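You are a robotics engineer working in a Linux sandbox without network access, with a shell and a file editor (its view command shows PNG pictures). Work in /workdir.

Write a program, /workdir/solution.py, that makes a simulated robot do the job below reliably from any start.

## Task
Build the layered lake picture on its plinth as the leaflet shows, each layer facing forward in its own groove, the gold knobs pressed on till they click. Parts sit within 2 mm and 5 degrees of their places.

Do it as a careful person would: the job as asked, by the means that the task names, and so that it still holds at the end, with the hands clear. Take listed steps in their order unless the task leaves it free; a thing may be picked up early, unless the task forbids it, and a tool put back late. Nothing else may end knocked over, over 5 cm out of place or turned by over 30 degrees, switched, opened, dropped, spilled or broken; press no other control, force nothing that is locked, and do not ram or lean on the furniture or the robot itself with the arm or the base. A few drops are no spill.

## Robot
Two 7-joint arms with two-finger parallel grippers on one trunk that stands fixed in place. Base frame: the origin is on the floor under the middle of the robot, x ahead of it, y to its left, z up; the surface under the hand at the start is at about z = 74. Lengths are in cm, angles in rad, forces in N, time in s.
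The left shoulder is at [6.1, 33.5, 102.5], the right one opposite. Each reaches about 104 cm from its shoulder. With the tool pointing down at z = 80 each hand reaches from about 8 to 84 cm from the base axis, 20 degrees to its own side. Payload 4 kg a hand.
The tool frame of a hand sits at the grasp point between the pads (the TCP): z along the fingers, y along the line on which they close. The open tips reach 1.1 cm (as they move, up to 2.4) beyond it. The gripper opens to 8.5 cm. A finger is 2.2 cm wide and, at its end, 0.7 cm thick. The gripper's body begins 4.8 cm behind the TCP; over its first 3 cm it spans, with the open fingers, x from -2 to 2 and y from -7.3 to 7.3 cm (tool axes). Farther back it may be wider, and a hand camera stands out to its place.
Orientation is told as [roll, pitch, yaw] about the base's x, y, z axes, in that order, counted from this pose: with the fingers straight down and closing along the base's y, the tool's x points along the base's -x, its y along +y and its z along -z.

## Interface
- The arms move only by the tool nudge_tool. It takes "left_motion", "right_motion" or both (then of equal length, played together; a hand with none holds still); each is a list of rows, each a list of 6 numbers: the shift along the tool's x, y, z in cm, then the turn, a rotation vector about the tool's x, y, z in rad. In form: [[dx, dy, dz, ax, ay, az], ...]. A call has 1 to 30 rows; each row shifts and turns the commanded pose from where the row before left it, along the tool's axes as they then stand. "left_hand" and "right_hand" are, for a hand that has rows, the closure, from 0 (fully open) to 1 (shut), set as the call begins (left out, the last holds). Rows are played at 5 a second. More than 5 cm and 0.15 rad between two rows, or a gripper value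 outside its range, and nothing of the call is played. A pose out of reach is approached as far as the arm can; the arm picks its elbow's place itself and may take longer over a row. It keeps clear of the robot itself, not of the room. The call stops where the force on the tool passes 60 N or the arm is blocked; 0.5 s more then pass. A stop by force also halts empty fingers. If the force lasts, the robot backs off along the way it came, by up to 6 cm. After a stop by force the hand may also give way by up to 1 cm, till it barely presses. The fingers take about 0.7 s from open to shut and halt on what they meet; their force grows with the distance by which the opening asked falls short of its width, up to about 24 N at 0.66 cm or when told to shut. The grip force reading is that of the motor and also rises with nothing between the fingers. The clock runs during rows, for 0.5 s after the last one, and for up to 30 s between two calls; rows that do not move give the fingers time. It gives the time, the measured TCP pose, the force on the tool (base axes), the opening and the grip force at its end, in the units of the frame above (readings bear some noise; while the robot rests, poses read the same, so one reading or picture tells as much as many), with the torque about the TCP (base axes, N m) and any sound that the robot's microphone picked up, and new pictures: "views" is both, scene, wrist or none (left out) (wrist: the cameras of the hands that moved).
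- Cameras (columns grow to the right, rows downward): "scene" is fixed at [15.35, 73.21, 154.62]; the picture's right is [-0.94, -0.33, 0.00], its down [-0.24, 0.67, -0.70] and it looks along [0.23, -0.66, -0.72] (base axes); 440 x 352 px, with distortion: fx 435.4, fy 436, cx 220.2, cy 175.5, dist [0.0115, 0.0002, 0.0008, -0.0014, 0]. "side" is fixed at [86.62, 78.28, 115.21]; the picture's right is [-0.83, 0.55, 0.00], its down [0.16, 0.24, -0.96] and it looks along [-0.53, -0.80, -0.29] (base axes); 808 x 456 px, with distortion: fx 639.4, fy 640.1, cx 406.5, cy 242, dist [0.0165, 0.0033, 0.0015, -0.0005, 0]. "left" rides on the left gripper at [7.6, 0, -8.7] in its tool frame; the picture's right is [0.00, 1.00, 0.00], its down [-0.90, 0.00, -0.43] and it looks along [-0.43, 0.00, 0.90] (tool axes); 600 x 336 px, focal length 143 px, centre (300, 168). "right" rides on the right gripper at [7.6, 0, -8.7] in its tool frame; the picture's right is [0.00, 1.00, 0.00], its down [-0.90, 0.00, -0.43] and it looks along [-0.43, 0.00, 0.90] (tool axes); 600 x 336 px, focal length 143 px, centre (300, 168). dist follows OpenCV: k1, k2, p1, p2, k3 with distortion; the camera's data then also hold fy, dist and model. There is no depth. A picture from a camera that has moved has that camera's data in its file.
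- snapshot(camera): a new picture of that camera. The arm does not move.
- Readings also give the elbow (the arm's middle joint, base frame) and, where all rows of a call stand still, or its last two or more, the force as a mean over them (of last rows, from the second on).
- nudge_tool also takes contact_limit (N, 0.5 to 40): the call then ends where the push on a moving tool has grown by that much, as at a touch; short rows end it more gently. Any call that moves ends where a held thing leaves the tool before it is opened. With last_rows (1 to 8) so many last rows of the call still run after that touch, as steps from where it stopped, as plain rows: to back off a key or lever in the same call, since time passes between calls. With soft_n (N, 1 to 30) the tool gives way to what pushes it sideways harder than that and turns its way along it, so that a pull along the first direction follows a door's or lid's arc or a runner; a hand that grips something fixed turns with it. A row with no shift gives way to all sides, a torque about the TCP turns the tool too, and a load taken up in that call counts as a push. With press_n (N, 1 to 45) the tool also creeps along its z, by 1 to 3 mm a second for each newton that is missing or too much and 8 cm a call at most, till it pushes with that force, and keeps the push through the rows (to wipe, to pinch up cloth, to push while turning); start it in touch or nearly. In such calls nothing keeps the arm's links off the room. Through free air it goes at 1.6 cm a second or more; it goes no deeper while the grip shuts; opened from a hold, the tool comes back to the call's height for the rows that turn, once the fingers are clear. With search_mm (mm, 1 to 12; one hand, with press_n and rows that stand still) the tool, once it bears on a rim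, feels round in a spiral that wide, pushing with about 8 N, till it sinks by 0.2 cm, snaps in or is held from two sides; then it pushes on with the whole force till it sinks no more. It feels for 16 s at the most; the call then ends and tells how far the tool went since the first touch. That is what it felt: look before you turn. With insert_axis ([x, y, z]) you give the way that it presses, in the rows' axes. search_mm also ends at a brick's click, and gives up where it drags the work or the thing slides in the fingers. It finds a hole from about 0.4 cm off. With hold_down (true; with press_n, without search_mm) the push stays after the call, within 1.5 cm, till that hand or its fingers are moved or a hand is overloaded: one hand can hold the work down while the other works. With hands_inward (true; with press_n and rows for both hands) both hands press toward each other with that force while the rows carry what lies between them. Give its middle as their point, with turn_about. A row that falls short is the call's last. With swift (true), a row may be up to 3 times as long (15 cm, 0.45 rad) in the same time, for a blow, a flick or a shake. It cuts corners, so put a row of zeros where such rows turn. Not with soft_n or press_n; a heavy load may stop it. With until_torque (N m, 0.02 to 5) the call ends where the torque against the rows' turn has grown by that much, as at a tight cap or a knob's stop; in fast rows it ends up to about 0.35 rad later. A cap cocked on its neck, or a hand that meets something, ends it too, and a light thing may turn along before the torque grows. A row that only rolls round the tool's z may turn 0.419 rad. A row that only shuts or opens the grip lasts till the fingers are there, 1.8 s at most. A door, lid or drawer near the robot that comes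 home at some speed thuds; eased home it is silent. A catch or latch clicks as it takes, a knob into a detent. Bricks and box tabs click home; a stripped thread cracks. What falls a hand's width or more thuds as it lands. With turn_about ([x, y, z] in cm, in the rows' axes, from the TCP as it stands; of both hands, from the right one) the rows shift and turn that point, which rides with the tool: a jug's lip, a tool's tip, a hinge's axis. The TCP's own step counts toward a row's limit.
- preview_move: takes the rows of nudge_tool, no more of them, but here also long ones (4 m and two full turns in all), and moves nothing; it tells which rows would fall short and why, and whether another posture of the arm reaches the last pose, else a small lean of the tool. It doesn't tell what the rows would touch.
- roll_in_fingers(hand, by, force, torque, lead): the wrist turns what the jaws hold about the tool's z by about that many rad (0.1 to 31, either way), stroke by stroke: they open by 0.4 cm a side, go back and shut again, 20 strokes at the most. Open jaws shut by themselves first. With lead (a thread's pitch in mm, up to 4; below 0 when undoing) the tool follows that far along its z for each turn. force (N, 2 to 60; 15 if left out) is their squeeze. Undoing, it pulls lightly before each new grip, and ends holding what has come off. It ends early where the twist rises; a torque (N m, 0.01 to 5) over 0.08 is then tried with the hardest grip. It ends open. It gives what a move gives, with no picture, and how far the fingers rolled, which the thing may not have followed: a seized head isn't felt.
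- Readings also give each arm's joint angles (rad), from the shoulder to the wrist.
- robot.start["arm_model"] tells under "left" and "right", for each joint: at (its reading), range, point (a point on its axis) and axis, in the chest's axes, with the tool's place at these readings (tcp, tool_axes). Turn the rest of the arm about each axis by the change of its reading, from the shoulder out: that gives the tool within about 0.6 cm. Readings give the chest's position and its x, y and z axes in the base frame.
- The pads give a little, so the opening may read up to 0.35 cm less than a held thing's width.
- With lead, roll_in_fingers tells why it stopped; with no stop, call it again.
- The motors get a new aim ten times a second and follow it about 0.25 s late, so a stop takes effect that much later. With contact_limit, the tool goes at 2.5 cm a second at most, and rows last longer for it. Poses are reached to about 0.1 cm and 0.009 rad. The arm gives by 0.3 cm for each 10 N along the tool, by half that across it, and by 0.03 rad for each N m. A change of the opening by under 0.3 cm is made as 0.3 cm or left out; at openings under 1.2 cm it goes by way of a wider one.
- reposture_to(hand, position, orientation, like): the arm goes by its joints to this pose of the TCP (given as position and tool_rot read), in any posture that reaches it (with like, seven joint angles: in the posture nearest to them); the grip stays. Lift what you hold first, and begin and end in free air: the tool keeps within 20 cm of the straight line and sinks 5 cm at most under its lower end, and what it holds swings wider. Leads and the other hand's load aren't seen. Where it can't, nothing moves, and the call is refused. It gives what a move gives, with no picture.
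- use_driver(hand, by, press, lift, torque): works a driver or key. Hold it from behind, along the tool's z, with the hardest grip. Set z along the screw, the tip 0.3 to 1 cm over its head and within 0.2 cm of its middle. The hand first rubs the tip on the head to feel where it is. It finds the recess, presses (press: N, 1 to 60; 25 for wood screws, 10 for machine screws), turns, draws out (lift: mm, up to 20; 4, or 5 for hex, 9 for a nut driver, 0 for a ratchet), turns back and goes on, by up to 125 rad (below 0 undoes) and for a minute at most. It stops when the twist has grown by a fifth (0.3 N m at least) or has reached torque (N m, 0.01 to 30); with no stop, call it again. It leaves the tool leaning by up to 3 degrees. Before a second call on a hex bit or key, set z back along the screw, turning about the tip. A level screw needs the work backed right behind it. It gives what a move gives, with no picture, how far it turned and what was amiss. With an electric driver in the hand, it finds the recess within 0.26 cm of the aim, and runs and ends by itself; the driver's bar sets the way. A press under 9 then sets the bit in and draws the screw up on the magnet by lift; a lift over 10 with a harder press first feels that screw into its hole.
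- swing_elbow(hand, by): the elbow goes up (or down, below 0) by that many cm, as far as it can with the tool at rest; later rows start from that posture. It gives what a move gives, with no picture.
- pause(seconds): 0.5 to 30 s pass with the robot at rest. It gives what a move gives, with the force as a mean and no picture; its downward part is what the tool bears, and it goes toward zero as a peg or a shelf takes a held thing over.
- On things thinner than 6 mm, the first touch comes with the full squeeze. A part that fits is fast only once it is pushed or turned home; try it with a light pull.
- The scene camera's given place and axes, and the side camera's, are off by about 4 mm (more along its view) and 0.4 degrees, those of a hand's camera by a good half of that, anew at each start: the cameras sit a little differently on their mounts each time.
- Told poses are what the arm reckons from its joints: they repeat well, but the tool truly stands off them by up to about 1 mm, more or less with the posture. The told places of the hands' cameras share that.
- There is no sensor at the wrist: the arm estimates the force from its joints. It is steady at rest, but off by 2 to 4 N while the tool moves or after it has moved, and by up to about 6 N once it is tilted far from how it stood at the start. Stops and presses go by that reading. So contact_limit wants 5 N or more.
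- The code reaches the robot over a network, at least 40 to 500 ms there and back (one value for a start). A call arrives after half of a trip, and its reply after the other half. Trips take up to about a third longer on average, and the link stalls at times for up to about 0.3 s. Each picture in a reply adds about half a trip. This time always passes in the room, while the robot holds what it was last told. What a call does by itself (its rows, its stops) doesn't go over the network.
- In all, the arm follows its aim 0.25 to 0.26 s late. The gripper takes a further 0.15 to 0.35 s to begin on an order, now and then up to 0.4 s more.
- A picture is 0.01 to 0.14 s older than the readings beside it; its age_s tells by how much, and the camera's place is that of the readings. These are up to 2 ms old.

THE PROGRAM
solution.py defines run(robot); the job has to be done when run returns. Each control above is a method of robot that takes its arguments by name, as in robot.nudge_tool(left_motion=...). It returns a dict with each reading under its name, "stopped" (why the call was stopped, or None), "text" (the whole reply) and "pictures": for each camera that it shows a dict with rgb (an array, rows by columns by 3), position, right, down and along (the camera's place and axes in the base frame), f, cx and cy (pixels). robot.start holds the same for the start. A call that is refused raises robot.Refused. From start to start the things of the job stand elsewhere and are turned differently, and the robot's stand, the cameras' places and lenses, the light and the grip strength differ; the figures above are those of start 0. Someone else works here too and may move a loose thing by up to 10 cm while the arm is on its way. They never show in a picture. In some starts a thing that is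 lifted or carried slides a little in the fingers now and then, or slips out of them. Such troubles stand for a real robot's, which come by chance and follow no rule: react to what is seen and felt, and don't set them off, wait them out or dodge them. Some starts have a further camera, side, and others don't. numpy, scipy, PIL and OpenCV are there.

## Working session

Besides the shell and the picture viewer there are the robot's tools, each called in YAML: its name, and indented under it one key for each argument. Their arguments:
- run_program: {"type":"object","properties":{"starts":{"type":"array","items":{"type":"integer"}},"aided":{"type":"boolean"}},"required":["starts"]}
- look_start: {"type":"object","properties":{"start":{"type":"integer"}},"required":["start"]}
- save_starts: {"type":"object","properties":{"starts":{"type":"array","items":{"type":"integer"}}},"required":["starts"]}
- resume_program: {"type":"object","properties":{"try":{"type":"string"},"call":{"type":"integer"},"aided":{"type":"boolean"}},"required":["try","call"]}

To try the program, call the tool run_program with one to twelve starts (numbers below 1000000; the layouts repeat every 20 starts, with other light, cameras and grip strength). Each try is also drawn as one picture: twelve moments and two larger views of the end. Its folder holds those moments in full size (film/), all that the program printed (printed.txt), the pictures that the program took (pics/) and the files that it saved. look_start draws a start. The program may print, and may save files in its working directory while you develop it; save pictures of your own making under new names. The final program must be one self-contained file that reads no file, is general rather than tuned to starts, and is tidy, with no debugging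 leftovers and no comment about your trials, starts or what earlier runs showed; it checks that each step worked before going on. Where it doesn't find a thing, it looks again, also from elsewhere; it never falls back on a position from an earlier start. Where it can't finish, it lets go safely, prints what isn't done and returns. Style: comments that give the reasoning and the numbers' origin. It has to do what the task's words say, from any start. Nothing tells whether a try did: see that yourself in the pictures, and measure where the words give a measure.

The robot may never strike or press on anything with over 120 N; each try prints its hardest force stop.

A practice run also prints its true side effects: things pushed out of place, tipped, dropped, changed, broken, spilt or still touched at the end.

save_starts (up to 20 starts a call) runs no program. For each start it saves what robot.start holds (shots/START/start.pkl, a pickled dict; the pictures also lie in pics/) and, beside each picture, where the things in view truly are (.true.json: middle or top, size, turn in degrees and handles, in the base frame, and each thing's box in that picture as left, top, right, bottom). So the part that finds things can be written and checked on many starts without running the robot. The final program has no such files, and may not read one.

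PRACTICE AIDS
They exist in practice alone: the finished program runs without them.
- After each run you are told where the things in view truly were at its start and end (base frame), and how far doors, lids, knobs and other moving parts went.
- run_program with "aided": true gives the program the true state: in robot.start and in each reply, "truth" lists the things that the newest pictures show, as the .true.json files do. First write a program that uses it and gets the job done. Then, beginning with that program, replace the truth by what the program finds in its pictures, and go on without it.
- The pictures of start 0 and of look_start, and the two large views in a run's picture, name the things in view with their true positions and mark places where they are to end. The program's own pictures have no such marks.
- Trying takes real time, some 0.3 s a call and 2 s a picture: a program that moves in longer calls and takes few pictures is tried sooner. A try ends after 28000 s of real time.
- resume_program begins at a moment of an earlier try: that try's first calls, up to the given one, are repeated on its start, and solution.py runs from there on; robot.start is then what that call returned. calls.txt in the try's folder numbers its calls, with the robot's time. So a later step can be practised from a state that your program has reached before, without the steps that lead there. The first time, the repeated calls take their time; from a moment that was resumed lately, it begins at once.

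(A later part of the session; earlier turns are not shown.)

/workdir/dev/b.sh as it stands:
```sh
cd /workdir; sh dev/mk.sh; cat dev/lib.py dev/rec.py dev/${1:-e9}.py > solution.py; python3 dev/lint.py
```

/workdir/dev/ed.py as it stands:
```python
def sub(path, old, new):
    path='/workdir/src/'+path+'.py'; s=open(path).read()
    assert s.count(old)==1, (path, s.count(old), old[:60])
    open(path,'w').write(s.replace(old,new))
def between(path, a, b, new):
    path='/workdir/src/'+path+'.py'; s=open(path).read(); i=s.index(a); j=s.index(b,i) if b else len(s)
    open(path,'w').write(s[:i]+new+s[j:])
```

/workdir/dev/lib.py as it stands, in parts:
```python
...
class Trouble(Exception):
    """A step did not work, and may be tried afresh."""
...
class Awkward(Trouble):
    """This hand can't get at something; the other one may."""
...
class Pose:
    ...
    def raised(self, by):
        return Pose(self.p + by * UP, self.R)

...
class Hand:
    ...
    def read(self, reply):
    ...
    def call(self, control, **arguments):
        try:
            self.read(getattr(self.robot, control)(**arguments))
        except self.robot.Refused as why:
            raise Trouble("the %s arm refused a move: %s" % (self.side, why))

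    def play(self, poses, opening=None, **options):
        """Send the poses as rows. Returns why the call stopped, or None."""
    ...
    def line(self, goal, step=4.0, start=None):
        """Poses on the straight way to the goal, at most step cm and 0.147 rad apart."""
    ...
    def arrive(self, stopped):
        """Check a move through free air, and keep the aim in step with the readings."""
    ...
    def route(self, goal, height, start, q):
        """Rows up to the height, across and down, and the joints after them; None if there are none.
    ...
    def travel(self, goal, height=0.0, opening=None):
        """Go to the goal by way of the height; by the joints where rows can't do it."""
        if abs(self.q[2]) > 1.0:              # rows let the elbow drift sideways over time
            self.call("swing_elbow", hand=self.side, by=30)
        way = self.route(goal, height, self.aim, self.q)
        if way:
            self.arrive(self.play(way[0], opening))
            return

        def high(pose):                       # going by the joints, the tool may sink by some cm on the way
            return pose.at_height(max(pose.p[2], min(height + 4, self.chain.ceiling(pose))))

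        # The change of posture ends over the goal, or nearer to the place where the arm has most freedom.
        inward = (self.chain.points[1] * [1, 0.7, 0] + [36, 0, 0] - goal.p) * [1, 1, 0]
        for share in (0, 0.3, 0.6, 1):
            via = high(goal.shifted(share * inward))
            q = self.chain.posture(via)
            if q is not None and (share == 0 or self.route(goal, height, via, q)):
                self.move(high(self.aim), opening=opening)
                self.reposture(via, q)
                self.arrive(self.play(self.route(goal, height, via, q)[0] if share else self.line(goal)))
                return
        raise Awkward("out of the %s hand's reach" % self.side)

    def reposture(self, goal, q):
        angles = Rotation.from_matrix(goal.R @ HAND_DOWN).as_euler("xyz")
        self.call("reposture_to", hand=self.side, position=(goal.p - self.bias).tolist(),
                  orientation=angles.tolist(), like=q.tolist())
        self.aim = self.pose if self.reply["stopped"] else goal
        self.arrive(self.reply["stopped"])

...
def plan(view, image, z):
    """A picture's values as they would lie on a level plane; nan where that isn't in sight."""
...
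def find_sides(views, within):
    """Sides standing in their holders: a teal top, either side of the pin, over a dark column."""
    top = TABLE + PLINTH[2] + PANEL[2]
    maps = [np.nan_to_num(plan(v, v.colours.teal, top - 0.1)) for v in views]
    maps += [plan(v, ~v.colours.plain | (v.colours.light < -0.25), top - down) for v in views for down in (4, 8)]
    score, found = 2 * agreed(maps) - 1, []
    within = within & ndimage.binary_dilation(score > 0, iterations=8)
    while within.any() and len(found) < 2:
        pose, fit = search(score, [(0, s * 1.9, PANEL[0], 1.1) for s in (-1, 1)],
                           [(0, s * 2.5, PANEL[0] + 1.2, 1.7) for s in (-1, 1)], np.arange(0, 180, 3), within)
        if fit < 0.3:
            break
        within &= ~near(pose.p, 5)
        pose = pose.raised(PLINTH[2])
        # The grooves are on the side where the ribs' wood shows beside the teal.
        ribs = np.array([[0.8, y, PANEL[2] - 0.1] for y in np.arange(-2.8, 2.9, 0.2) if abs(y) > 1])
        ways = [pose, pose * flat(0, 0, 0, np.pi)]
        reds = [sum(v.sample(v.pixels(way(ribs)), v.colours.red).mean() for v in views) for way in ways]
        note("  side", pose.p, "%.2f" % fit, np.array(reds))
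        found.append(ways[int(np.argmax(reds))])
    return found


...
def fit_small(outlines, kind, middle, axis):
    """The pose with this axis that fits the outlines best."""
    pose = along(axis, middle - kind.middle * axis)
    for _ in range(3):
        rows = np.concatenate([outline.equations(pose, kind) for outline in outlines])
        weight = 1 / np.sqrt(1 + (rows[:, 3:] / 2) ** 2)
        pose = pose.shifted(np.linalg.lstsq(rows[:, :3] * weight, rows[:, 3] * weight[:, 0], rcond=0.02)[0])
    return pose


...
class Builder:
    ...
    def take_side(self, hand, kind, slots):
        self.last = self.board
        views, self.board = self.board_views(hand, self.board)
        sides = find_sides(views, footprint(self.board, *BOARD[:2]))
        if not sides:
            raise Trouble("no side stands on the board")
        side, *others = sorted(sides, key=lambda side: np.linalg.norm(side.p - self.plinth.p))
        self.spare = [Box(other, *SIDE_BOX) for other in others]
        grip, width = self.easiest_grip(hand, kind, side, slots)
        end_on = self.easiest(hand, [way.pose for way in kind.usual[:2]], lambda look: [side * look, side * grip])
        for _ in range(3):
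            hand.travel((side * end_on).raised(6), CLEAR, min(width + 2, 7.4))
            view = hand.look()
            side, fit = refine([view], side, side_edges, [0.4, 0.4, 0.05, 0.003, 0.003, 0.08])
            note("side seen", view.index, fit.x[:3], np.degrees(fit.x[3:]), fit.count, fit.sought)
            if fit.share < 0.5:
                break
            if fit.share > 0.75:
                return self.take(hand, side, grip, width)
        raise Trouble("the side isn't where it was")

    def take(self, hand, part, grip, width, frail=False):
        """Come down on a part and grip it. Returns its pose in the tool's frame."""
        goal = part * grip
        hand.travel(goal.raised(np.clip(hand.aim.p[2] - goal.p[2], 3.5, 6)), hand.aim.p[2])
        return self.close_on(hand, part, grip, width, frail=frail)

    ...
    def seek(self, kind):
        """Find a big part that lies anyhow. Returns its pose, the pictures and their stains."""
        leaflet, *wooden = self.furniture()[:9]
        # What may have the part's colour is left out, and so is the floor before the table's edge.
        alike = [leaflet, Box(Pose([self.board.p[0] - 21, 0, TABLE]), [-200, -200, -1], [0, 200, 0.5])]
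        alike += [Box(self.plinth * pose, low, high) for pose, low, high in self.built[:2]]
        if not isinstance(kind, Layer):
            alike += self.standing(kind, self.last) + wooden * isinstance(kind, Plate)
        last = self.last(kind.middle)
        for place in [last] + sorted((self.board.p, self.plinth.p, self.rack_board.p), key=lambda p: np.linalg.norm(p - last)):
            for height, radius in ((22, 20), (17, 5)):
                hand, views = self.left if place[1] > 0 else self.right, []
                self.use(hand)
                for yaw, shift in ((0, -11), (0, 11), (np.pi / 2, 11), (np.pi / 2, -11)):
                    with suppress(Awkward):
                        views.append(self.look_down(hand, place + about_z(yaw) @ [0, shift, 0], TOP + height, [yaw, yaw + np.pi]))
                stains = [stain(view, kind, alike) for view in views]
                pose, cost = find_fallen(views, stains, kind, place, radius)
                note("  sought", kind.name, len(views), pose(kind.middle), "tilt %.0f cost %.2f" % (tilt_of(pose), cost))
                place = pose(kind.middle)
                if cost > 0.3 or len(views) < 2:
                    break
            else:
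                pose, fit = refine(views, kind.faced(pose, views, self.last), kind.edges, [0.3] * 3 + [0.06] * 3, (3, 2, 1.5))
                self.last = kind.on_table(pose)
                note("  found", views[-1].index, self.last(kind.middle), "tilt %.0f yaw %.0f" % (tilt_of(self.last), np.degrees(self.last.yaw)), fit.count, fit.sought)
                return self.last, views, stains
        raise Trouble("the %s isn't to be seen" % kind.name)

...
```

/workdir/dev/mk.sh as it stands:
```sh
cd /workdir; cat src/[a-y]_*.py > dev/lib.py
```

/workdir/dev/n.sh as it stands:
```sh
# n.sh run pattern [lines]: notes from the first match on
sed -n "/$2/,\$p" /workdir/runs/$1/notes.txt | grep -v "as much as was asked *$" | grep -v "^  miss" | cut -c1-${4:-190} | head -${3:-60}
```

```bash
cd /workdir && python3 - <<'E'
exec(open('/workdir/dev/ed.py').read())
sub('e_plan','plan(v, v.colours.teal, top - 0.1)','plan(v, ndimage.binary_dilation(v.colours.teal), top - 0.1)')
sub('e_plan','''        if fit < 0.3:
            break
        within &=''','''        if fit < 0.35:
            break
        within &=''')
sub('m_builder','''        for _ in range(3):
            hand.travel((side * end_on).raised(6)''','''        for good in (0.75, 0.65, 0.55):         # a doubtful fit has to come out the same again
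            hand.travel((side * end_on).raised(6)''')
sub('m_builder','''            if fit.share < 0.5:
                break
            if fit.share > 0.75:
                return self.take(hand, side, grip, width)''','''            if fit.share < 0.45:
                break
            if fit.share > good and (good == 0.75 or np.abs(fit.x[:2]).max() < 0.15):
                return self.take(hand, side, grip, width)''')
sub('b_arm','''raise Trouble("the %s arm refused a move''','''raise Awkward("the %s arm refused a move''')
sub('b_arm','''                self.reposture(via, q)
                self.arrive(self.play(self.route(goal, height, via, q)[0] if share else self.line(goal)))
                return
''','''                with suppress(Awkward):
                    self.reposture(via, q)
                    return self.arrive(self.play(self.route(goal, height, via, q)[0] if share else self.line(goal)))
''')
E
sh dev/b.sh e9
```

```text
never used: ['TRUTH', 'os', 'run', 'truth']
unused in cue {'view'}
unused in cue {'view'}
```

run_program:
  starts: [22,200,201,205,211,214,216,302,306,313,315,319]
  aided: true

```text
start 22: the program ran to its end; ended at 1085 s after 596 calls; force stops 0; side effects: none; picture: runs/031_start22/film.png
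truly, at the start (base frame, cm): picture plinth middle [39.2, 2.7, 75.2], turned 52.0 degrees; grooved frame side middle [51.5, -16.3, 81.5], turned -90.0 degrees; grooved frame side middle [51.5, -23.3, 81.5], turned -90.0 degrees; window mount middle [34.7, 27.9, 79.6], turned -88.0 degrees; reeds layer middle [42.3, 28.2, 79.6], turned -88.0 degrees; boat layer middle [49.9, 28.5, 79.6], turned -88.0 degrees; lake layer middle [30.9, 27.8, 79.6], turned -88.0 degrees; pines layer middle [53.7, 28.7, 79.6], turned -88.0 degrees; mountain layer middle [38.5, 28.1, 79.6], turned -88.0 degrees; sky layer middle [46.1, 28.4, 79.6], turned -88.0 degrees; open top plate middle [44.0, -31.3, 75.9], turned 0.0 degrees; pegged paper rose middle [32.3, -30.6, 76.1], turned 161.0 degrees; pegged paper rose middle [40.3, -16.8, 76.4], turned 44.0 degrees; gold knob middle [27.4, -25.5, 74.9], turned -102.0 degrees; gold knob middle [36.2, -9.6, 74.9], turned 178.0 degrees; picture layer board middle [42.3, 28.2, 75.0], turned -88.0 degrees
truly, at the end (base frame, cm): picture plinth middle [39.1, 2.6, 75.2], turned 52.0 degrees; grooved frame side middle [42.1, 8.8, 81.5], turned -128.0 degrees; grooved frame side middle [34.0, -1.8, 81.5], turned 52.0 degrees; window mount middle [40.0, 2.1, 81.2], turned 52.0 degrees; reeds layer middle [39.4, 2.5, 81.2], turned 52.0 degrees; boat layer middle [38.7, 3.0, 81.2], turned 53.0 degrees; lake layer middle [38.1, 3.5, 81.2], turned 53.0 degrees; pines layer middle [37.4, 4.0, 81.2], turned 53.0 degrees; mountain layer middle [36.8, 4.5, 81.2], turned 52.0 degrees; sky layer middle [36.2, 5.0, 81.2], turned 52.0 degrees; open top plate middle [38.1, 3.5, 86.5], turned 52.0 degrees; pegged paper rose middle [39.5, -2.8, 76.4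], turned -145.0 degrees; pegged paper rose middle [44.4, 3.6, 76.4], turned -89.0 degrees; gold knob middle [42.3, 9.0, 87.9], turned -60.0 degrees; gold knob middle [33.8, -2.0, 87.9], turned -109.0 degrees; cardboard base middle [47.4, -43.3, 74.5], turned 88.0 degrees
!! set_plate the plinth isn't to be seen
!! set_knob the gold knob isn't where it was
!! set_knob the gold knob can't be gripped as it lies
!! set_knob the gold knob is easier for the other hand
!! set_knob out of the right hand's reach
!! set_knob the gold knob is easier for the other hand
The lake picture is built.

start 200: the program ran to its end; ended at 777 s after 439 calls; force stops 0; side effects: none; picture: runs/031_start200/film.png
truly, at the start (base frame, cm): picture plinth middle [31.8, 3.7, 75.2], turned 86.0 degrees; grooved frame side middle [46.5, -16.2, 81.5], turned -90.0 degrees; grooved frame side middle [46.5, -23.2, 81.5], turned -90.0 degrees; window mount middle [30.6, 27.7, 79.6], turned -91.0 degrees; reeds layer middle [38.2, 27.5, 79.6], turned -91.0 degrees; boat layer middle [45.8, 27.3, 79.6], turned -91.0 degrees; lake layer middle [26.8, 27.8, 79.6], turned -91.0 degrees; pines layer middle [49.6, 27.2, 79.6], turned -91.0 degrees; mountain layer middle [34.4, 27.6, 79.6], turned -91.0 degrees; sky layer middle [42.0, 27.4, 79.6], turned -91.0 degrees; open top plate middle [39.0, -31.3, 75.9], turned 0.0 degrees; pegged paper rose middle [27.6, -26.4, 76.1], turned -43.0 degrees; pegged paper rose middle [32.4, -9.2, 75.3], turned 166.0 degrees; gold knob middle [38.6, -25.0, 75.8], turned -116.0 degrees; gold knob middle [32.4, -25.3, 75.8], turned 178.0 degrees; picture layer board middle [38.2, 27.5, 75.0], turned -91.0 degrees
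truly, at the end (base frame, cm): picture plinth middle [31.8, 3.7, 75.2], turned 86.0 degrees; grooved frame side middle [30.9, 10.5, 81.5], turned -94.0 degrees; grooved frame side middle [30.0, -2.9, 81.5], turned 86.0 degrees; window mount middle [32.8, 3.7, 81.2], turned 86.0 degrees; reeds layer middle [32.0, 3.7, 81.2], turned 86.0 degrees; boat layer middle [31.2, 3.8, 81.2], turned 86.0 degrees; lake layer middle [30.4, 3.8, 81.2], turned 86.0 degrees; pines layer middle [29.6, 3.9, 81.2], turned 86.0 degrees; mountain layer middle [28.9, 3.9, 81.2], turned 86.0 degrees; sky layer middle [28.1, 4.0, 81.2], turned 86.0 degrees; open top plate middle [30.4, 3.8, 86.5], turned 86.0 degrees; pegged paper rose middle [35.1, -0.5, 76.4], turned -19.0 degrees; pegged paper rose middle [35.6, 7.4, 76.4], turned -149.0 degrees; gold knob middle [29.9, -3.1, 87.9], turned -69.0 degrees; gold knob middle [30.9, 10.7, 87.9], turned -135.0 degrees; cardboard base middle [39.7, -44.3, 74.5], turned 96.0 degrees
!! set_layer the part slipped out of the left hand
!! set_layer out of the left hand's reach
The lake picture is built.

start 201: the program ran to its end; ended at 1181 s after 452 calls; force stops 0; side effects: none; picture: runs/031_start201/film.png
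truly, at the start (base frame, cm): picture plinth middle [55.5, 1.6, 75.2], turned 80.0 degrees; grooved frame side middle [61.5, -16.3, 81.5], turned -90.0 degrees; grooved frame side middle [61.5, -23.3, 81.5], turned -90.0 degrees; window mount middle [45.2, 28.3, 79.6], turned -92.0 degrees; reeds layer middle [52.8, 28.1, 79.6], turned -92.0 degrees; boat layer middle [60.4, 27.9, 79.6], turned -92.0 degrees; lake layer middle [41.4, 28.4, 79.6], turned -92.0 degrees; pines layer middle [64.2, 27.8, 79.6], turned -92.0 degrees; mountain layer middle [49.0, 28.2, 79.6], turned -92.0 degrees; sky layer middle [56.6, 28.0, 79.6], turned -92.0 degrees; open top plate middle [54.0, -31.3, 75.9], turned 0.0 degrees; pegged paper rose middle [46.0, -15.5, 76.1], turned -56.0 degrees; pegged paper rose middle [40.1, -28.7, 76.1], turned -170.0 degrees; gold knob middle [52.9, -11.4, 75.8], turned -52.0 degrees; gold knob middle [40.9, -20.1, 75.8], turned 16.0 degrees; picture layer board middle [52.8, 28.1, 75.0], turned -92.0 degrees
truly, at the end (base frame, cm): picture plinth middle [55.5, 1.6, 75.2], turned 80.0 degrees; grooved frame side middle [55.4, 8.5, 81.5], turned -100.0 degrees; grooved frame side middle [52.9, -4.7, 81.5], turned 80.0 degrees; window mount middle [56.5, 1.5, 81.2], turned 79.0 degrees; reeds layer middle [55.7, 1.6, 81.2], turned 79.0 degrees; boat layer middle [54.9, 1.8, 81.2], turned 79.0 degrees; lake layer middle [54.1, 1.9, 81.2], turned 79.0 degrees; pines layer middle [53.4, 2.1, 81.2], turned 79.0 degrees; mountain layer middle [52.6, 2.2, 81.2], turned 79.0 degrees; sky layer middle [51.8, 2.3, 81.2], turned 79.0 degrees; open top plate middle [54.2, 1.9, 86.6], turned 79.0 degrees; pegged paper rose middle [46.0, -15.5, 76.1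], turned -56.0 degrees; pegged paper rose middle [40.1, -28.7, 76.1], turned -170.0 degrees; gold knob middle [52.9, -5.0, 87.9], turned -32.0 degrees; gold knob middle [55.4, 8.8, 87.9], turned 32.0 degrees; cardboard base middle [55.2, -43.9, 74.5], turned 92.0 degrees
!! set_plate the top plate didn't go down over the pins
!! set_rose the green rose can't be gripped as it lies
!! set_rose the green rose can't be gripped as it lies
!! set_rose the green rose can't be gripped as it lies
!! set_rose the green rose can't be gripped as it lies
!! set_rose the green rose can't be gripped as it lies
!! set_rose the green rose can't be gripped as it lies
!! set_rose the green rose can't be gripped as it lies
!! set_rose the green rose can't be gripped as it lies
!! set_rose the green rose can't be gripped as it lies
Stopped: the green rose can't be gripped as it lies. Not done: the green rose, the pink rose.

start 205: the program ran to its end; ended at 711 s after 414 calls; force stops 0; side effects: none; picture: runs/031_start205/film.png
truly, at the start (base frame, cm): picture plinth middle [31.9, 0.8, 75.2], turned 104.0 degrees; grooved frame side middle [46.5, -16.2, 81.5], turned -90.0 degrees; grooved frame side middle [46.5, -23.2, 81.5], turned -90.0 degrees; window mount middle [30.7, 28.2, 79.6], turned -93.0 degrees; reeds layer middle [38.3, 27.7, 79.6], turned -93.0 degrees; boat layer middle [45.9, 27.3, 79.6], turned -93.0 degrees; lake layer middle [26.9, 28.4, 79.6], turned -93.0 degrees; pines layer middle [49.7, 27.1, 79.6], turned -93.0 degrees; mountain layer middle [34.5, 27.9, 79.6], turned -93.0 degrees; sky layer middle [42.1, 27.5, 79.6], turned -93.0 degrees; open top plate middle [39.0, -31.3, 75.9], turned 0.0 degrees; pegged paper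 rose middle [27.3, -31.0, 76.1], turned 117.0 degrees; pegged paper rose middle [31.4, -19.3, 76.1], turned -130.0 degrees; gold knob middle [40.3, -20.5, 75.8], turned -80.0 degrees; gold knob middle [49.0, -6.2, 75.0], turned 83.0 degrees; picture frame board middle [39.0, -23.5, 75.2], turned -90.0 degrees
truly, at the end (base frame, cm): picture plinth middle [32.0, 0.8, 75.2], turned 104.0 degrees; grooved frame side middle [29.0, 6.9, 81.5], turned -76.0 degrees; grooved frame side middle [32.2, -6.1, 81.5], turned 104.0 degrees; window mount middle [32.9, 1.0, 81.2], turned 104.0 degrees; reeds layer middle [32.2, 0.8, 81.2], turned 104.0 degrees; boat layer middle [31.4, 0.6, 81.2], turned 104.0 degrees; lake layer middle [30.6, 0.4, 81.2], turned 104.0 degrees; pines layer middle [29.8, 0.2, 81.2], turned 104.0 degrees; mountain layer middle [29.0, 0.0, 81.2], turned 104.0 degrees; sky layer middle [28.3, -0.1, 81.2], turned 104.0 degrees; open top plate middle [30.5, 0.4, 86.6], turned 104.0 degrees; pegged paper rose middle [27.3, -31.0, 76.1], turned 117.0 degrees; pegged paper rose middle [30.0, -9.9, 75.0], turned 94.0 degrees; gold knob middle [32.2, -6.4, 87.9], turned -56.0 degrees; gold knob middle [28.9, 7.2, 87.9], turned 104.0 degrees; cardboard base middle [41.4, -43.9, 74.5], turned 90.0 degrees
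!! set_rose the part slipped out of the right hand
!! set_rose the green rose can't be gripped as it lies
!! set_rose the green rose can't be gripped as it lies
!! set_rose the green rose can't be gripped as it lies
!! set_rose the green rose can't be gripped as it lies
!! set_rose the green rose can't be gripped as it lies
!! set_rose the green rose can't be gripped as it lies
!! set_rose the green rose can't be gripped as it lies
!! set_rose the green rose can't be gripped as it lies
Stopped: the green rose can't be gripped as it lies. Not done: the green rose, the pink rose.

start 211: the program ran to its end; ended at 589 s after 342 calls; force stops 0; side effects: none; picture: runs/031_start211/film.png
truly, at the start (base frame, cm): picture plinth middle [37.0, -11.4, 75.2], turned 6.0 degrees; grooved frame side middle [46.7, -32.1, 81.5], turned -92.0 degrees; grooved frame side middle [46.5, -39.0, 81.5], turned -92.0 degrees; window mount middle [30.3, 12.7, 79.6], turned -99.0 degrees; reeds layer middle [37.9, 11.5, 79.6], turned -99.0 degrees; boat layer middle [45.4, 10.4, 79.6], turned -99.0 degrees; lake layer middle [26.6, 13.3, 79.6], turned -99.0 degrees; pines layer middle [49.1, 9.8, 79.6], turned -99.0 degrees; mountain layer middle [34.1, 12.1, 79.6], turned -99.0 degrees; sky layer middle [41.6, 11.0, 79.6], turned -99.0 degrees; open top plate middle [38.7, -46.8, 75.9], turned -2.0 degrees; pegged paper rose middle [33.3, -40.0, 76.1], turned 63.0 degrees; pegged paper rose middle [26.9, -43.5, 76.1], turned -1.0 degrees; gold knob middle [39.9, -24.2, 75.0], turned -47.0 degrees; gold knob middle [26.1, -32.2, 75.8], turned 148.0 degrees; picture frame board middle [39.0, -39.0, 75.2], turned -92.0 degrees
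truly, at the end (base frame, cm): picture plinth middle [37.0, -11.4, 75.2], turned 6.0 degrees; grooved frame side middle [43.6, -9.4, 81.5], turned -174.0 degrees; grooved frame side middle [30.2, -10.6, 81.5], turned 6.0 degrees; window mount middle [37.2, -12.4, 81.2], turned 5.0 degrees; reeds layer middle [37.1, -11.6, 81.2], turned 5.0 degrees; boat layer middle [37.0, -10.8, 81.2], turned 5.0 degrees; lake layer middle [36.9, -10.0, 81.2], turned 5.0 degrees; pines layer middle [36.9, -9.2, 81.2], turned 5.0 degrees; mountain layer middle [36.8, -8.4, 81.2], turned 5.0 degrees; sky layer middle [36.7, -7.6, 81.2], turned 5.0 degrees; open top plate middle [36.9, -10.0, 86.5], turned 5.0 degrees; pegged paper rose middle [33.4, -15.3, 76.4], turned 92.0 degrees; pegged paper rose middle [41.4, -14.6, 76.4], turned 13.0 degrees; gold knob middle [30.0, -10.7, 87.9], turned -23.0 degrees; gold knob middle [43.8, -9.3, 87.9], turned -168.0 degrees; cardboard base middle [39.0, -59.0, 74.5], turned 90.0 degrees
The lake picture is built.

start 214: the program ran to its end; ended at 683 s after 404 calls; force stops 0; side effects: none; picture: runs/031_start214/film.png
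truly, at the start (base frame, cm): picture plinth middle [50.0, 1.7, 75.2], turned 177.0 degrees; grooved frame side middle [61.5, -16.3, 81.5], turned -90.0 degrees; grooved frame side middle [61.5, -23.3, 81.5], turned -90.0 degrees; window mount middle [46.4, 27.2, 79.6], turned -82.0 degrees; reeds layer middle [53.9, 28.3, 79.6], turned -82.0 degrees; boat layer middle [61.5, 29.3, 79.6], turned -82.0 degrees; lake layer middle [42.6, 26.7, 79.6], turned -82.0 degrees; pines layer middle [65.2, 29.8, 79.6], turned -82.0 degrees; mountain layer middle [50.2, 27.8, 79.6], turned -82.0 degrees; sky layer middle [57.7, 28.8, 79.6], turned -82.0 degrees; open top plate middle [54.0, -31.3, 75.9], turned 0.0 degrees; pegged paper rose middle [52.9, -10.3, 75.3], turned 143.0 degrees; pegged paper rose middle [41.3, -27.0, 76.1], turned 56.0 degrees; gold knob middle [41.8, -10.1, 75.0], turned -159.0 degrees; gold knob middle [54.9, -21.0, 75.8], turned 40.0 degrees; picture layer board middle [53.9, 28.3, 75.0], turned -82.0 degrees
truly, at the end (base frame, cm): picture plinth middle [50.0, 1.8, 75.2], turned 177.0 degrees; grooved frame side middle [43.2, 0.8, 81.5], turned -3.0 degrees; grooved frame side middle [56.6, 0.1, 81.5], turned 177.0 degrees; window mount middle [50.1, 2.8, 81.2], turned 177.0 degrees; reeds layer middle [50.1, 2.0, 81.2], turned 177.0 degrees; boat layer middle [50.0, 1.2, 81.2], turned 177.0 degrees; lake layer middle [50.0, 0.4, 81.2], turned 177.0 degrees; pines layer middle [49.9, -0.4, 81.2], turned 177.0 degrees; mountain layer middle [49.9, -1.2, 81.2], turned 177.0 degrees; sky layer middle [49.9, -2.0, 81.2], turned 177.0 degrees; open top plate middle [49.9, 0.4, 86.5], turned -3.0 degrees; pegged paper rose middle [54.2,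 5.2, 76.4], turned -4.0 degrees; pegged paper rose middle [46.2, 5.6, 76.4], turned 92.0 degrees; gold knob middle [56.9, 0.0, 87.9], turned -142.0 degrees; gold knob middle [43.0, 0.8, 87.9], turned 75.0 degrees; cardboard base middle [51.4, -44.5, 74.5], turned 95.0 degrees
!! set_plate the top plate didn't go down over the pins
!! set_rose the green rose is easier for the other hand
!! set_rose the pink rose is easier for the other hand
The lake picture is built.

start 216: the program ran to its end; ended at 1446 s after 839 calls; force stops 0; side effects: none; picture: runs/031_start216/film.png
truly, at the start (base frame, cm): picture plinth middle [43.0, -7.5, 75.2], turned -90.0 degrees; grooved frame side middle [49.5, -25.8, 81.5], turned -88.0 degrees; grooved frame side middle [49.7, -32.8, 81.5], turned -88.0 degrees; window mount middle [35.3, 16.4, 79.6], turned -86.0 degrees; reeds layer middle [42.8, 16.9, 79.6], turned -86.0 degrees; boat layer middle [50.4, 17.5, 79.6], turned -86.0 degrees; lake layer middle [31.5, 16.1, 79.6], turned -86.0 degrees; pines layer middle [54.2, 17.8, 79.6], turned -86.0 degrees; mountain layer middle [39.0, 16.7, 79.6], turned -86.0 degrees; sky layer middle [46.6, 17.2, 79.6], turned -86.0 degrees; open top plate middle [42.5, -41.1, 75.9], turned 2.0 degrees; pegged paper rose middle [33.1, -15.2, 75.3], turned 94.0 degrees; pegged paper rose middle [41.5, -34.2, 76.1], turned 115.0 degrees; gold knob middle [30.1, -36.8, 75.8], turned -86.0 degrees; gold knob middle [47.0, -19.1, 74.9], turned -6.0 degrees; picture layer board middle [42.8, 16.9, 75.0], turned -86.0 degrees
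truly, at the end (base frame, cm): picture plinth middle [42.7, -7.6, 75.2], turned -88.0 degrees; grooved frame side middle [43.8, -0.9, 81.5], turned -88.0 degrees; grooved frame side middle [44.3, -14.3, 81.5], turned 92.0 degrees; window mount middle [41.6, -7.8, 81.2], turned -88.0 degrees; reeds layer middle [42.5, -7.7, 81.2], turned -88.0 degrees; boat layer middle [43.3, -7.6, 81.2], turned -88.0 degrees; lake layer middle [44.1, -7.6, 81.2], turned -88.0 degrees; pines layer middle [44.9, -7.6, 81.2], turned -88.0 degrees; mountain layer middle [45.7, -7.5, 81.2], turned -88.0 degrees; sky layer middle [46.5, -7.5, 81.2], turned -88.0 degrees; open top plate middle [44.1, -7.6, 86.5], turned 92.0 degrees; pegged paper rose middle [29.9, -4.8, 74.8], turned -36.0 degrees; pegged paper rose middle [39.2, -11.8, 76.4], turned -175.0 degrees; gold knob middle [44.4, -14.6, 87.9], turned -62.0 degrees; gold knob middle [43.8, -0.6, 87.9], turned 35.0 degrees; cardboard base middle [44.0, -53.9, 74.5], turned 90.0 degrees
!! set_layer the part slipped out of the left hand
!! set_plate the plinth isn't to be seen
!! set_rose the pink rose can't be gripped as it lies
!! set_rose the plinth can't be measured
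!! set_rose the plinth can't be measured
!! set_rose the plinth can't be measured
!! set_rose the plinth can't be measured
!! set_rose the plinth can't be measured
!! set_rose the plinth can't be measured
!! set_rose the plinth can't be measured
!! set_rose the plinth can't be measured
Stopped: the plinth can't be measured. Not done: the pink rose.

start 302: the program ran to its end; ended at 538 s after 318 calls; force stops 0; side effects: sb pines is still touched; picture: runs/031_start302/film.png
truly, at the start (base frame, cm): picture plinth middle [39.2, 2.7, 75.2], turned 53.0 degrees; grooved frame side middle [51.5, -16.2, 81.5], turned -90.0 degrees; grooved frame side middle [51.5, -23.2, 81.5], turned -90.0 degrees; window mount middle [34.7, 27.9, 79.6], turned -88.0 degrees; reeds layer middle [42.3, 28.2, 79.6], turned -88.0 degrees; boat layer middle [49.9, 28.6, 79.6], turned -88.0 degrees; lake layer middle [30.9, 27.8, 79.6], turned -88.0 degrees; pines layer middle [53.7, 28.7, 79.6], turned -88.0 degrees; mountain layer middle [38.5, 28.1, 79.6], turned -88.0 degrees; sky layer middle [46.1, 28.4, 79.6], turned -88.0 degrees; open top plate middle [44.0, -31.3, 75.9], turned 0.0 degrees; pegged paper rose middle [32.3, -30.6, 76.1], turned 161.0 degrees; pegged paper rose middle [40.3, -16.7, 76.4], turned 44.0 degrees; gold knob middle [27.5, -25.5, 74.9], turned -102.0 degrees; gold knob middle [36.2, -9.6, 74.9], turned 178.0 degrees; picture frame board middle [44.0, -23.5, 75.2], turned -90.0 degrees
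truly, at the end (base frame, cm): picture plinth middle [39.1, 2.6, 75.2], turned 53.0 degrees; grooved frame side middle [42.1, 8.8, 81.5], turned -128.0 degrees; grooved frame side middle [34.0, -1.9, 81.5], turned 53.0 degrees; window mount middle [35.1, 28.8, 79.6], turned -88.0 degrees; reeds layer middle [42.3, 28.7, 79.6], turned -87.0 degrees; boat layer middle [49.9, 28.6, 79.6], turned -88.0 degrees; lake layer middle [30.9, 27.8, 79.6], turned -88.0 degrees; pines layer middle [20.5, 5.5, 74.1], turned 54.0 degrees; mountain layer middle [36.7, 4.4, 81.2], turned 53.0 degrees; sky layer middle [36.1, 5.0, 81.2], turned 53.0 degrees; open top plate middle [44.0, -31.3, 75.9], turned 0.0 degrees; pegged paper rose middle [32.3, -30.6, 76.1], turned 161.0 degrees; pegged paper rose middle [40.3, -16.8, 76.4], turned 44.0 degrees; gold knob middle [27.5, -25.5, 74.9], turned -102.0 degrees; gold knob middle [36.2, -9.6, 74.9], turned 178.0 degrees; cardboard base middle [47.4, -43.3, 74.5], turned 88.0 degrees
!! set_layer the part slipped out of the left hand
!! set_layer out of the right hand's reach
!! set_layer the pines layer can't be gripped as it lies
!! set_layer the pines layer can't be gripped as it lies
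!! set_layer the pines layer can't be gripped as it lies
!! set_layer the pines layer can't be gripped as it lies
!! set_layer the pines layer can't be gripped as it lies
!! set_layer the pines layer can't be gripped as it lies
!! set_layer the pines layer can't be gripped as it lies
Stopped: the pines layer can't be gripped as it lies. Not done: the pines layer, the lake layer, the boat layer, the reeds layer, the window mount, the top plate, the left knob, the right knob, the green rose, the pink rose.

start 306: the program ran to its end; ended at 965 s after 475 calls; force stops 3, the hardest at 60 N; side effects: none; picture: runs/031_start306/film.png
truly, at the start (base frame, cm): picture plinth middle [55.6, 3.3, 75.2], turned 14.0 degrees; grooved frame side middle [60.3, -16.5, 81.5], turned -91.0 degrees; grooved frame side middle [60.1, -23.5, 81.5], turned -91.0 degrees; window mount middle [44.2, 26.6, 79.6], turned -93.0 degrees; reeds layer middle [51.8, 26.3, 79.6], turned -93.0 degrees; boat layer middle [59.4, 25.9, 79.6], turned -93.0 degrees; lake layer middle [40.4, 26.8, 79.6], turned -93.0 degrees; pines layer middle [63.2, 25.7, 79.6], turned -93.0 degrees; mountain layer middle [48.0, 26.4, 79.6], turned -93.0 degrees; sky layer middle [55.6, 26.1, 79.6], turned -93.0 degrees; open top plate middle [52.4, -31.4, 75.9], turned -1.0 degrees; pegged paper rose middle [49.5, -9.8, 74.8], turned 55.0 degrees; pegged paper rose middle [39.2, -25.7, 76.1], turned 37.0 degrees; gold knob middle [56.9, -9.7, 74.9], turned 174.0 degrees; gold knob middle [44.3, -9.8, 74.9], turned -2.0 degrees; picture layer board middle [51.8, 26.3, 75.0], turned -93.0 degrees
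truly, at the end (base frame, cm): picture plinth middle [58.8, 3.9, 75.2], turned 12.0 degrees; grooved frame side middle [65.0, 6.7, 81.5], turned -168.0 degrees; grooved frame side middle [43.2, 4.7, 80.5], turned -166.0 degrees; window mount middle [44.2, 26.6, 79.6], turned -93.0 degrees; reeds layer middle [51.8, 26.3, 79.6], turned -93.0 degrees; boat layer middle [59.4, 25.9, 79.6], turned -93.0 degrees; lake layer middle [40.4, 26.8, 79.6], turned -93.0 degrees; pines layer middle [63.2, 25.7, 79.6], turned -93.0 degrees; mountain layer middle [48.0, 26.4, 79.6], turned -93.0 degrees; sky layer middle [55.6, 26.1, 79.6], turned -93.0 degrees; open top plate middle [52.4, -31.4, 75.9], turned -1.0 degrees; pegged paper rose middle [49.5, -9.8, 74.8], turned 55.0 degrees; pegged paper rose middle [39.2, -25.8, 76.1], turned 37.0 degrees; gold knob middle [56.9, -9.7, 74.9], turned 174.0 degrees; gold knob middle [44.3, -9.8, 74.9], turned -2.0 degrees; cardboard base middle [52.7, -44.3, 74.5], turned 88.0 degrees
!! set_side the right hand fell short of its aim
!! set_side the right hand fell short of its aim
!! set_side the fingers met something on their way
!! set_side the left hand stopped in row 5 (left hand): the force on the tool passed its limit at 60 N (the readings are from after the stop); the commanded pose is now the measured one
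!! set_side the right hand fell short of its aim
!! set_side out of the left hand's reach
!! set_side the left hand stopped in row 11 (left hand): the force on the tool passed its limit at 60 N (the readings are from after the stop); the commanded pose is now the measured one
!! set_side out of the right hand's reach
!! set_side the left hand stopped in row 21 (left hand): the force on the tool passed its limit at 60 N (the readings are from after the stop); the commanded pose is now the measured one
Stopped: the left hand stopped in row 21 (left hand): the force on the tool passed its limit at 60 N (the readings are from after the stop); the commanded pose is now the measured one. Not done: the first side, the second side, the sky layer, the mountain layer, the pines layer, the lake layer, the boat layer, the reeds layer, the window mount, the top plate, the left knob, the right knob, the green rose, the pink rose.

start 313: the program ran to its end; ended at 881 s after 510 calls; force stops 0; side effects: none; picture: runs/031_start313/film.png
truly, at the start (base frame, cm): picture plinth middle [43.8, 8.6, 75.2], turned -26.0 degrees; grooved frame side middle [46.9, -10.5, 81.5], turned -86.0 degrees; grooved frame side middle [47.3, -17.5, 81.5], turned -86.0 degrees; window mount middle [31.4, 33.5, 79.6], turned -90.0 degrees; reeds layer middle [39.0, 33.5, 79.6], turned -90.0 degrees; boat layer middle [46.6, 33.5, 79.6], turned -90.0 degrees; lake layer middle [27.6, 33.5, 79.6], turned -90.0 degrees; pines layer middle [50.4, 33.5, 79.6], turned -90.0 degrees; mountain layer middle [35.2, 33.5, 79.6], turned -90.0 degrees; sky layer middle [42.8, 33.5, 79.6], turned -90.0 degrees; open top plate middle [40.4, -26.0, 75.9], turned 4.0 degrees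; pegged paper rose middle [24.6, -17.7, 74.8], turned -106.0 degrees; pegged paper rose middle [41.1, -19.2, 76.1], turned -12.0 degrees; gold knob middle [31.6, -16.5, 75.8], turned 115.0 degrees; gold knob middle [22.9, -6.1, 74.9], turned 84.0 degrees; picture frame board middle [39.9, -18.2, 75.2], turned -86.0 degrees
truly, at the end (base frame, cm): picture plinth middle [43.8, 8.7, 75.2], turned -26.0 degrees; grooved frame side middle [38.3, 12.9, 81.5], turned -26.0 degrees; grooved frame side middle [50.4, 7.0, 81.5], turned 154.0 degrees; window mount middle [43.4, 7.7, 81.2], turned -26.0 degrees; reeds layer middle [43.7, 8.5, 81.2], turned -26.0 degrees; boat layer middle [44.1, 9.2, 81.2], turned -26.0 degrees; lake layer middle [44.4, 9.9, 81.2], turned -26.0 degrees; pines layer middle [44.7, 10.7, 81.2], turned -26.0 degrees; mountain layer middle [45.1, 11.3, 81.2], turned -26.0 degrees; sky layer middle [45.4, 12.1, 81.2], turned -26.0 degrees; open top plate middle [44.4, 9.9, 86.5], turned 155.0 degrees; pegged paper rose middle [41.9, 16.9, 75.3], turned -158.0 degrees; pegged paper rose middle [45.8, 3.6, 76.4], turned -40.0 degrees; gold knob middle [38.1, 13.0, 87.9], turned 130.0 degrees; gold knob middle [50.7, 6.9, 87.9], turned 124.0 degrees; cardboard base middle [38.0, -39.4, 74.5], turned 95.0 degrees
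!! set_rose the part slipped out of the right hand
!! set_rose no loose pink rose is to be seen
!! set_rose the pink rose can't be gripped as it lies
!! set_rose no loose pink rose is to be seen
!! set_rose the pink rose can't be gripped as it lies
!! set_rose no loose pink rose is to be seen
!! set_rose the pink rose can't be gripped as it lies
!! set_rose no loose pink rose is to be seen
!! set_rose the pink rose can't be gripped as it lies
Stopped: the pink rose can't be gripped as it lies. Not done: the pink rose.

start 315: the program ran to its end; ended at 665 s after 400 calls; force stops 0; side effects: none; picture: runs/031_start315/film.png
truly, at the start (base frame, cm): picture plinth middle [38.6, 9.6, 75.2], turned 9.0 degrees; grooved frame side middle [46.5, -11.2, 81.5], turned -90.0 degrees; grooved frame side middle [46.5, -18.2, 81.5], turned -90.0 degrees; window mount middle [30.8, 32.2, 79.6], turned -94.0 degrees; reeds layer middle [38.4, 31.7, 79.6], turned -94.0 degrees; boat layer middle [46.0, 31.2, 79.6], turned -94.0 degrees; lake layer middle [27.0, 32.5, 79.6], turned -94.0 degrees; pines layer middle [49.7, 30.9, 79.6], turned -94.0 degrees; mountain layer middle [34.6, 32.0, 79.6], turned -94.0 degrees; sky layer middle [42.2, 31.4, 79.6], turned -94.0 degrees; open top plate middle [39.0, -26.3, 75.9], turned 0.0 degrees; pegged paper rose middle [38.9, -4.7, 74.8], turned -22.0 degrees; pegged paper rose middle [47.1, -1.3, 75.3], turned -145.0 degrees; gold knob middle [22.6, -10.1, 74.9], turned 88.0 degrees; gold knob middle [28.5, -8.1, 75.8], turned -158.0 degrees; picture frame board middle [39.0, -18.5, 75.2], turned -90.0 degrees
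truly, at the end (base frame, cm): picture plinth middle [38.4, 9.4, 75.2], turned 8.0 degrees; grooved frame side middle [44.9, 11.8, 81.5], turned -172.0 degrees; grooved frame side middle [31.6, 9.9, 81.5], turned 8.0 degrees; window mount middle [38.7, 8.5, 81.2], turned 8.0 degrees; reeds layer middle [38.5, 9.3, 81.2], turned 8.0 degrees; boat layer middle [38.4, 10.1, 81.2], turned 8.0 degrees; lake layer middle [38.3, 10.8, 81.2], turned 8.0 degrees; pines layer middle [38.2, 11.7, 81.2], turned 8.0 degrees; mountain layer middle [38.1, 12.4, 81.2], turned 8.0 degrees; sky layer middle [38.0, 13.3, 81.2], turned 8.0 degrees; open top plate middle [38.3, 10.8, 86.5], turned 8.0 degrees; pegged paper rose middle [35.0, 5.3, 76.4], turned -27.0 degrees; pegged paper rose middle [42.9, 6.5, 76.4], turned -115.0 degrees; gold knob middle [45.1, 11.8, 87.9], turned 50.0 degrees; gold knob middle [31.4, 9.9, 87.9], turned -149.0 degrees; cardboard base middle [39.3, -39.4, 74.5], turned 92.0 degrees
!! set_plate the top plate didn't go down over the pins
The lake picture is built.

start 319: the program ran to its end; ended at 619 s after 334 calls; force stops 0; side effects: none; picture: runs/031_start319/film.png
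truly, at the start (base frame, cm): picture plinth middle [37.3, -7.0, 75.2], turned 3.0 degrees; grooved frame side middle [51.5, -26.3, 81.5], turned -90.0 degrees; grooved frame side middle [51.5, -33.3, 81.5], turned -90.0 degrees; window mount middle [35.0, 16.2, 79.6], turned -80.0 degrees; reeds layer middle [42.5, 17.6, 79.6], turned -80.0 degrees; boat layer middle [50.0, 18.9, 79.6], turned -80.0 degrees; lake layer middle [31.3, 15.6, 79.6], turned -80.0 degrees; pines layer middle [53.7, 19.5, 79.6], turned -80.0 degrees; mountain layer middle [38.8, 16.9, 79.6], turned -80.0 degrees; sky layer middle [46.2, 18.2, 79.6], turned -80.0 degrees; open top plate middle [44.0, -41.3, 75.9], turned 0.0 degrees; pegged paper rose middle [51.8, -16.9, 75.3], turned -73.0 degrees; pegged paper rose middle [29.8, -18.1, 75.3], turned -117.0 degrees; gold knob middle [32.0, -38.7, 75.8], turned 88.0 degrees; gold knob middle [37.6, -35.2, 75.8], turned -36.0 degrees; picture layer board middle [42.5, 17.6, 75.0], turned -80.0 degrees
truly, at the end (base frame, cm): picture plinth middle [37.3, -6.9, 75.2], turned 3.0 degrees; grooved frame side middle [30.5, -5.9, 81.5], turned 3.0 degrees; grooved frame side middle [43.9, -5.2, 81.5], turned -177.0 degrees; window mount middle [37.4, -7.9, 81.2], turned 3.0 degrees; reeds layer middle [37.3, -7.1, 81.2], turned 3.0 degrees; boat layer middle [37.3, -6.3, 81.2], turned 3.0 degrees; lake layer middle [37.2, -5.5, 81.2], turned 3.0 degrees; pines layer middle [37.2, -4.7, 81.2], turned 3.0 degrees; mountain layer middle [37.1, -3.9, 81.2], turned 3.0 degrees; sky layer middle [37.1, -3.1, 81.2], turned 3.0 degrees; open top plate middle [37.2, -5.5, 86.5], turned 4.0 degrees; pegged paper rose middle [33.5, -10.7, 76.4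], turned -66.0 degrees; pegged paper rose middle [41.5, -10.3, 76.4], turned -150.0 degrees; gold knob middle [44.2, -5.1, 87.9], turned 130.0 degrees; gold knob middle [30.3, -5.9, 87.9], turned 9.0 degrees; cardboard base middle [47.9, -54.1, 74.5], turned 87.0 degrees
The lake picture is built.
```

```bash
cd /workdir; sh dev/n.sh 031_start306 "== set_side" 45 230
```

```text
== set_side [] right 3 t3
cal right [0.06 0.15 0.2 ] [-0.14 -0.02 -0.04] [0.11 0.19 0.  ] 580 600
   before swing [ 1.2   0.43  1.18  1.57 -0.4   1.41 -1.55]
   #12 t24 swing r {'hand': 'right', 'by': 30} [ 44.6  -16.44 104.43] F [-1.4 -0.3 -1.5] w 8.53 right hand out of reach, approached as far as the arm can: row 1 [ 0.64  0.28  0.31  1.54 -0.09  1.33 -1.88]
  board [ 52.6 -23.7  74.8] 0.0 0.7730144262313843
  side [ 60.4 -23.4  76.4] 0.71 [0.08 0.31]
  side [ 60.4 -16.5  76.4] 0.68 [0.12 0.42]
side seen 6 [-0.04  0.01 -0.03] [-0.06 -0.03 -0.19] 76 80
  gripped 1.40 31 N [-0.04 -0.01  0.02]
  ~true in hand 7 grooved frame side [-0.11 -0.12  4.05] tilt 0
  ~true in hand 8 grooved frame side [-0.21  0.    4.06] tilt 0
  plinth 8 [ 0.02 -0.05 -0.07] 0.18 [0.01 0.02] 113 122
  rim -0.03
  fed [0. 0. 0.] [-0.02 -0.04  0.16] 1.21 1.30
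   #34 t68 nudge r {} [60.46 12.08 91.99] F [-2.3 -0.9 -0.7] w 3.38 right hand out of reach, approached as far as the arm can: row 2 (row 2: joint 4 at its end (1 is at the shoulder); short by 1.8 cm and 0.0 rad) 
!! set_side the right hand fell short of its aim 36 
== set_side [] right 38 t73
   #40 t79 repos r {'hand': 'right'} [ 46.56 -17.53 104.41] F [-2.   1.1  0. ] w 3.38  [ 0.38  0.31  0.03  1.5  -0.01  1.34 -1.92]
  board [ 52.6 -23.7  74.8] 0.0 0.7958698272705078
  side [ 60.4 -23.4  76.4] 0.78 [0.19 0.36]
side seen 12 [ 0.09 -0.15 -0.02] [-0.04  0.01 -0.04] 65 80
  gripped 1.40 31 N [ 0.02  0.04 -0.05]
  ~true in hand 13 grooved frame side [-0.22 -0.14  4.11] tilt 1
!! set_side the right hand fell short of its aim 54 
  ~true in hand 14 grooved frame side [-0.66 -0.01  0.73] tilt 22
== set_side [] right 60 t117
  sought side 4 [ 52.5  -21.43  75.98] tilt 83 cost 0.00
  sought side 4 [ 52.39 -21.39  75.89] tilt 82 cost 0.00
  found 22 [ 52.52 -21.49  75.79] tilt 98 yaw -162 214 304
  plan cost 22.4 right [1.53 0.   1.5 ] [-1.  0.  0.] 6.0 tilt 8 1
cal left [ 0.4  -0.09 -0.13] [0.15 0.02 0.  ] [-0.25 -0.18 -0.  ] 487 600
  near 3 28 [-0.84  0.3   0.65] [0.35 0.38 2.26] [0.05 0.02 0.02] 119 155
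  gripped 6.05 30 N [ 0.11 -0.29 -0.38]
  ~true in hand 29 grooved frame side [-3.14 -0.17  0.25] tilt 97
  near 3 32 [ 0.67 -0.05 -0.64] [-3.09 -3.61  1.47] [0.07 0.09 0.14] 57 130
!! set_side the fingers met something on their way 106 
  ~true in hand 33 grooved frame side [-3.11 -0.03  0.38] tilt 44
== set_side [] right 116 t243
  sought side 4 [ 52.51 -21.83  76.09] tilt 98 cost 0.00
  sought side 4 [ 52.27 -21.77  75.82] tilt 98 cost 0.00
  found 41 [ 52.53 -21.8   75.78] tilt 97 yaw -158 230 304
  plan cost 26.2 right [1.53 0.   3.5 ] [-1.  0.  0.] 6.0 tilt 7 1
  near 3 44 [-0.17 -0.03  0.26] [-1.04 -2.15  1.47] [0.05 0.03 0.02] 98 180
  gripped 6.05 31 N [ 0.05  0.02 -0.06]
  ~true in hand 45 grooved frame side [-1.41 -0.12  0.41] tilt 98
```

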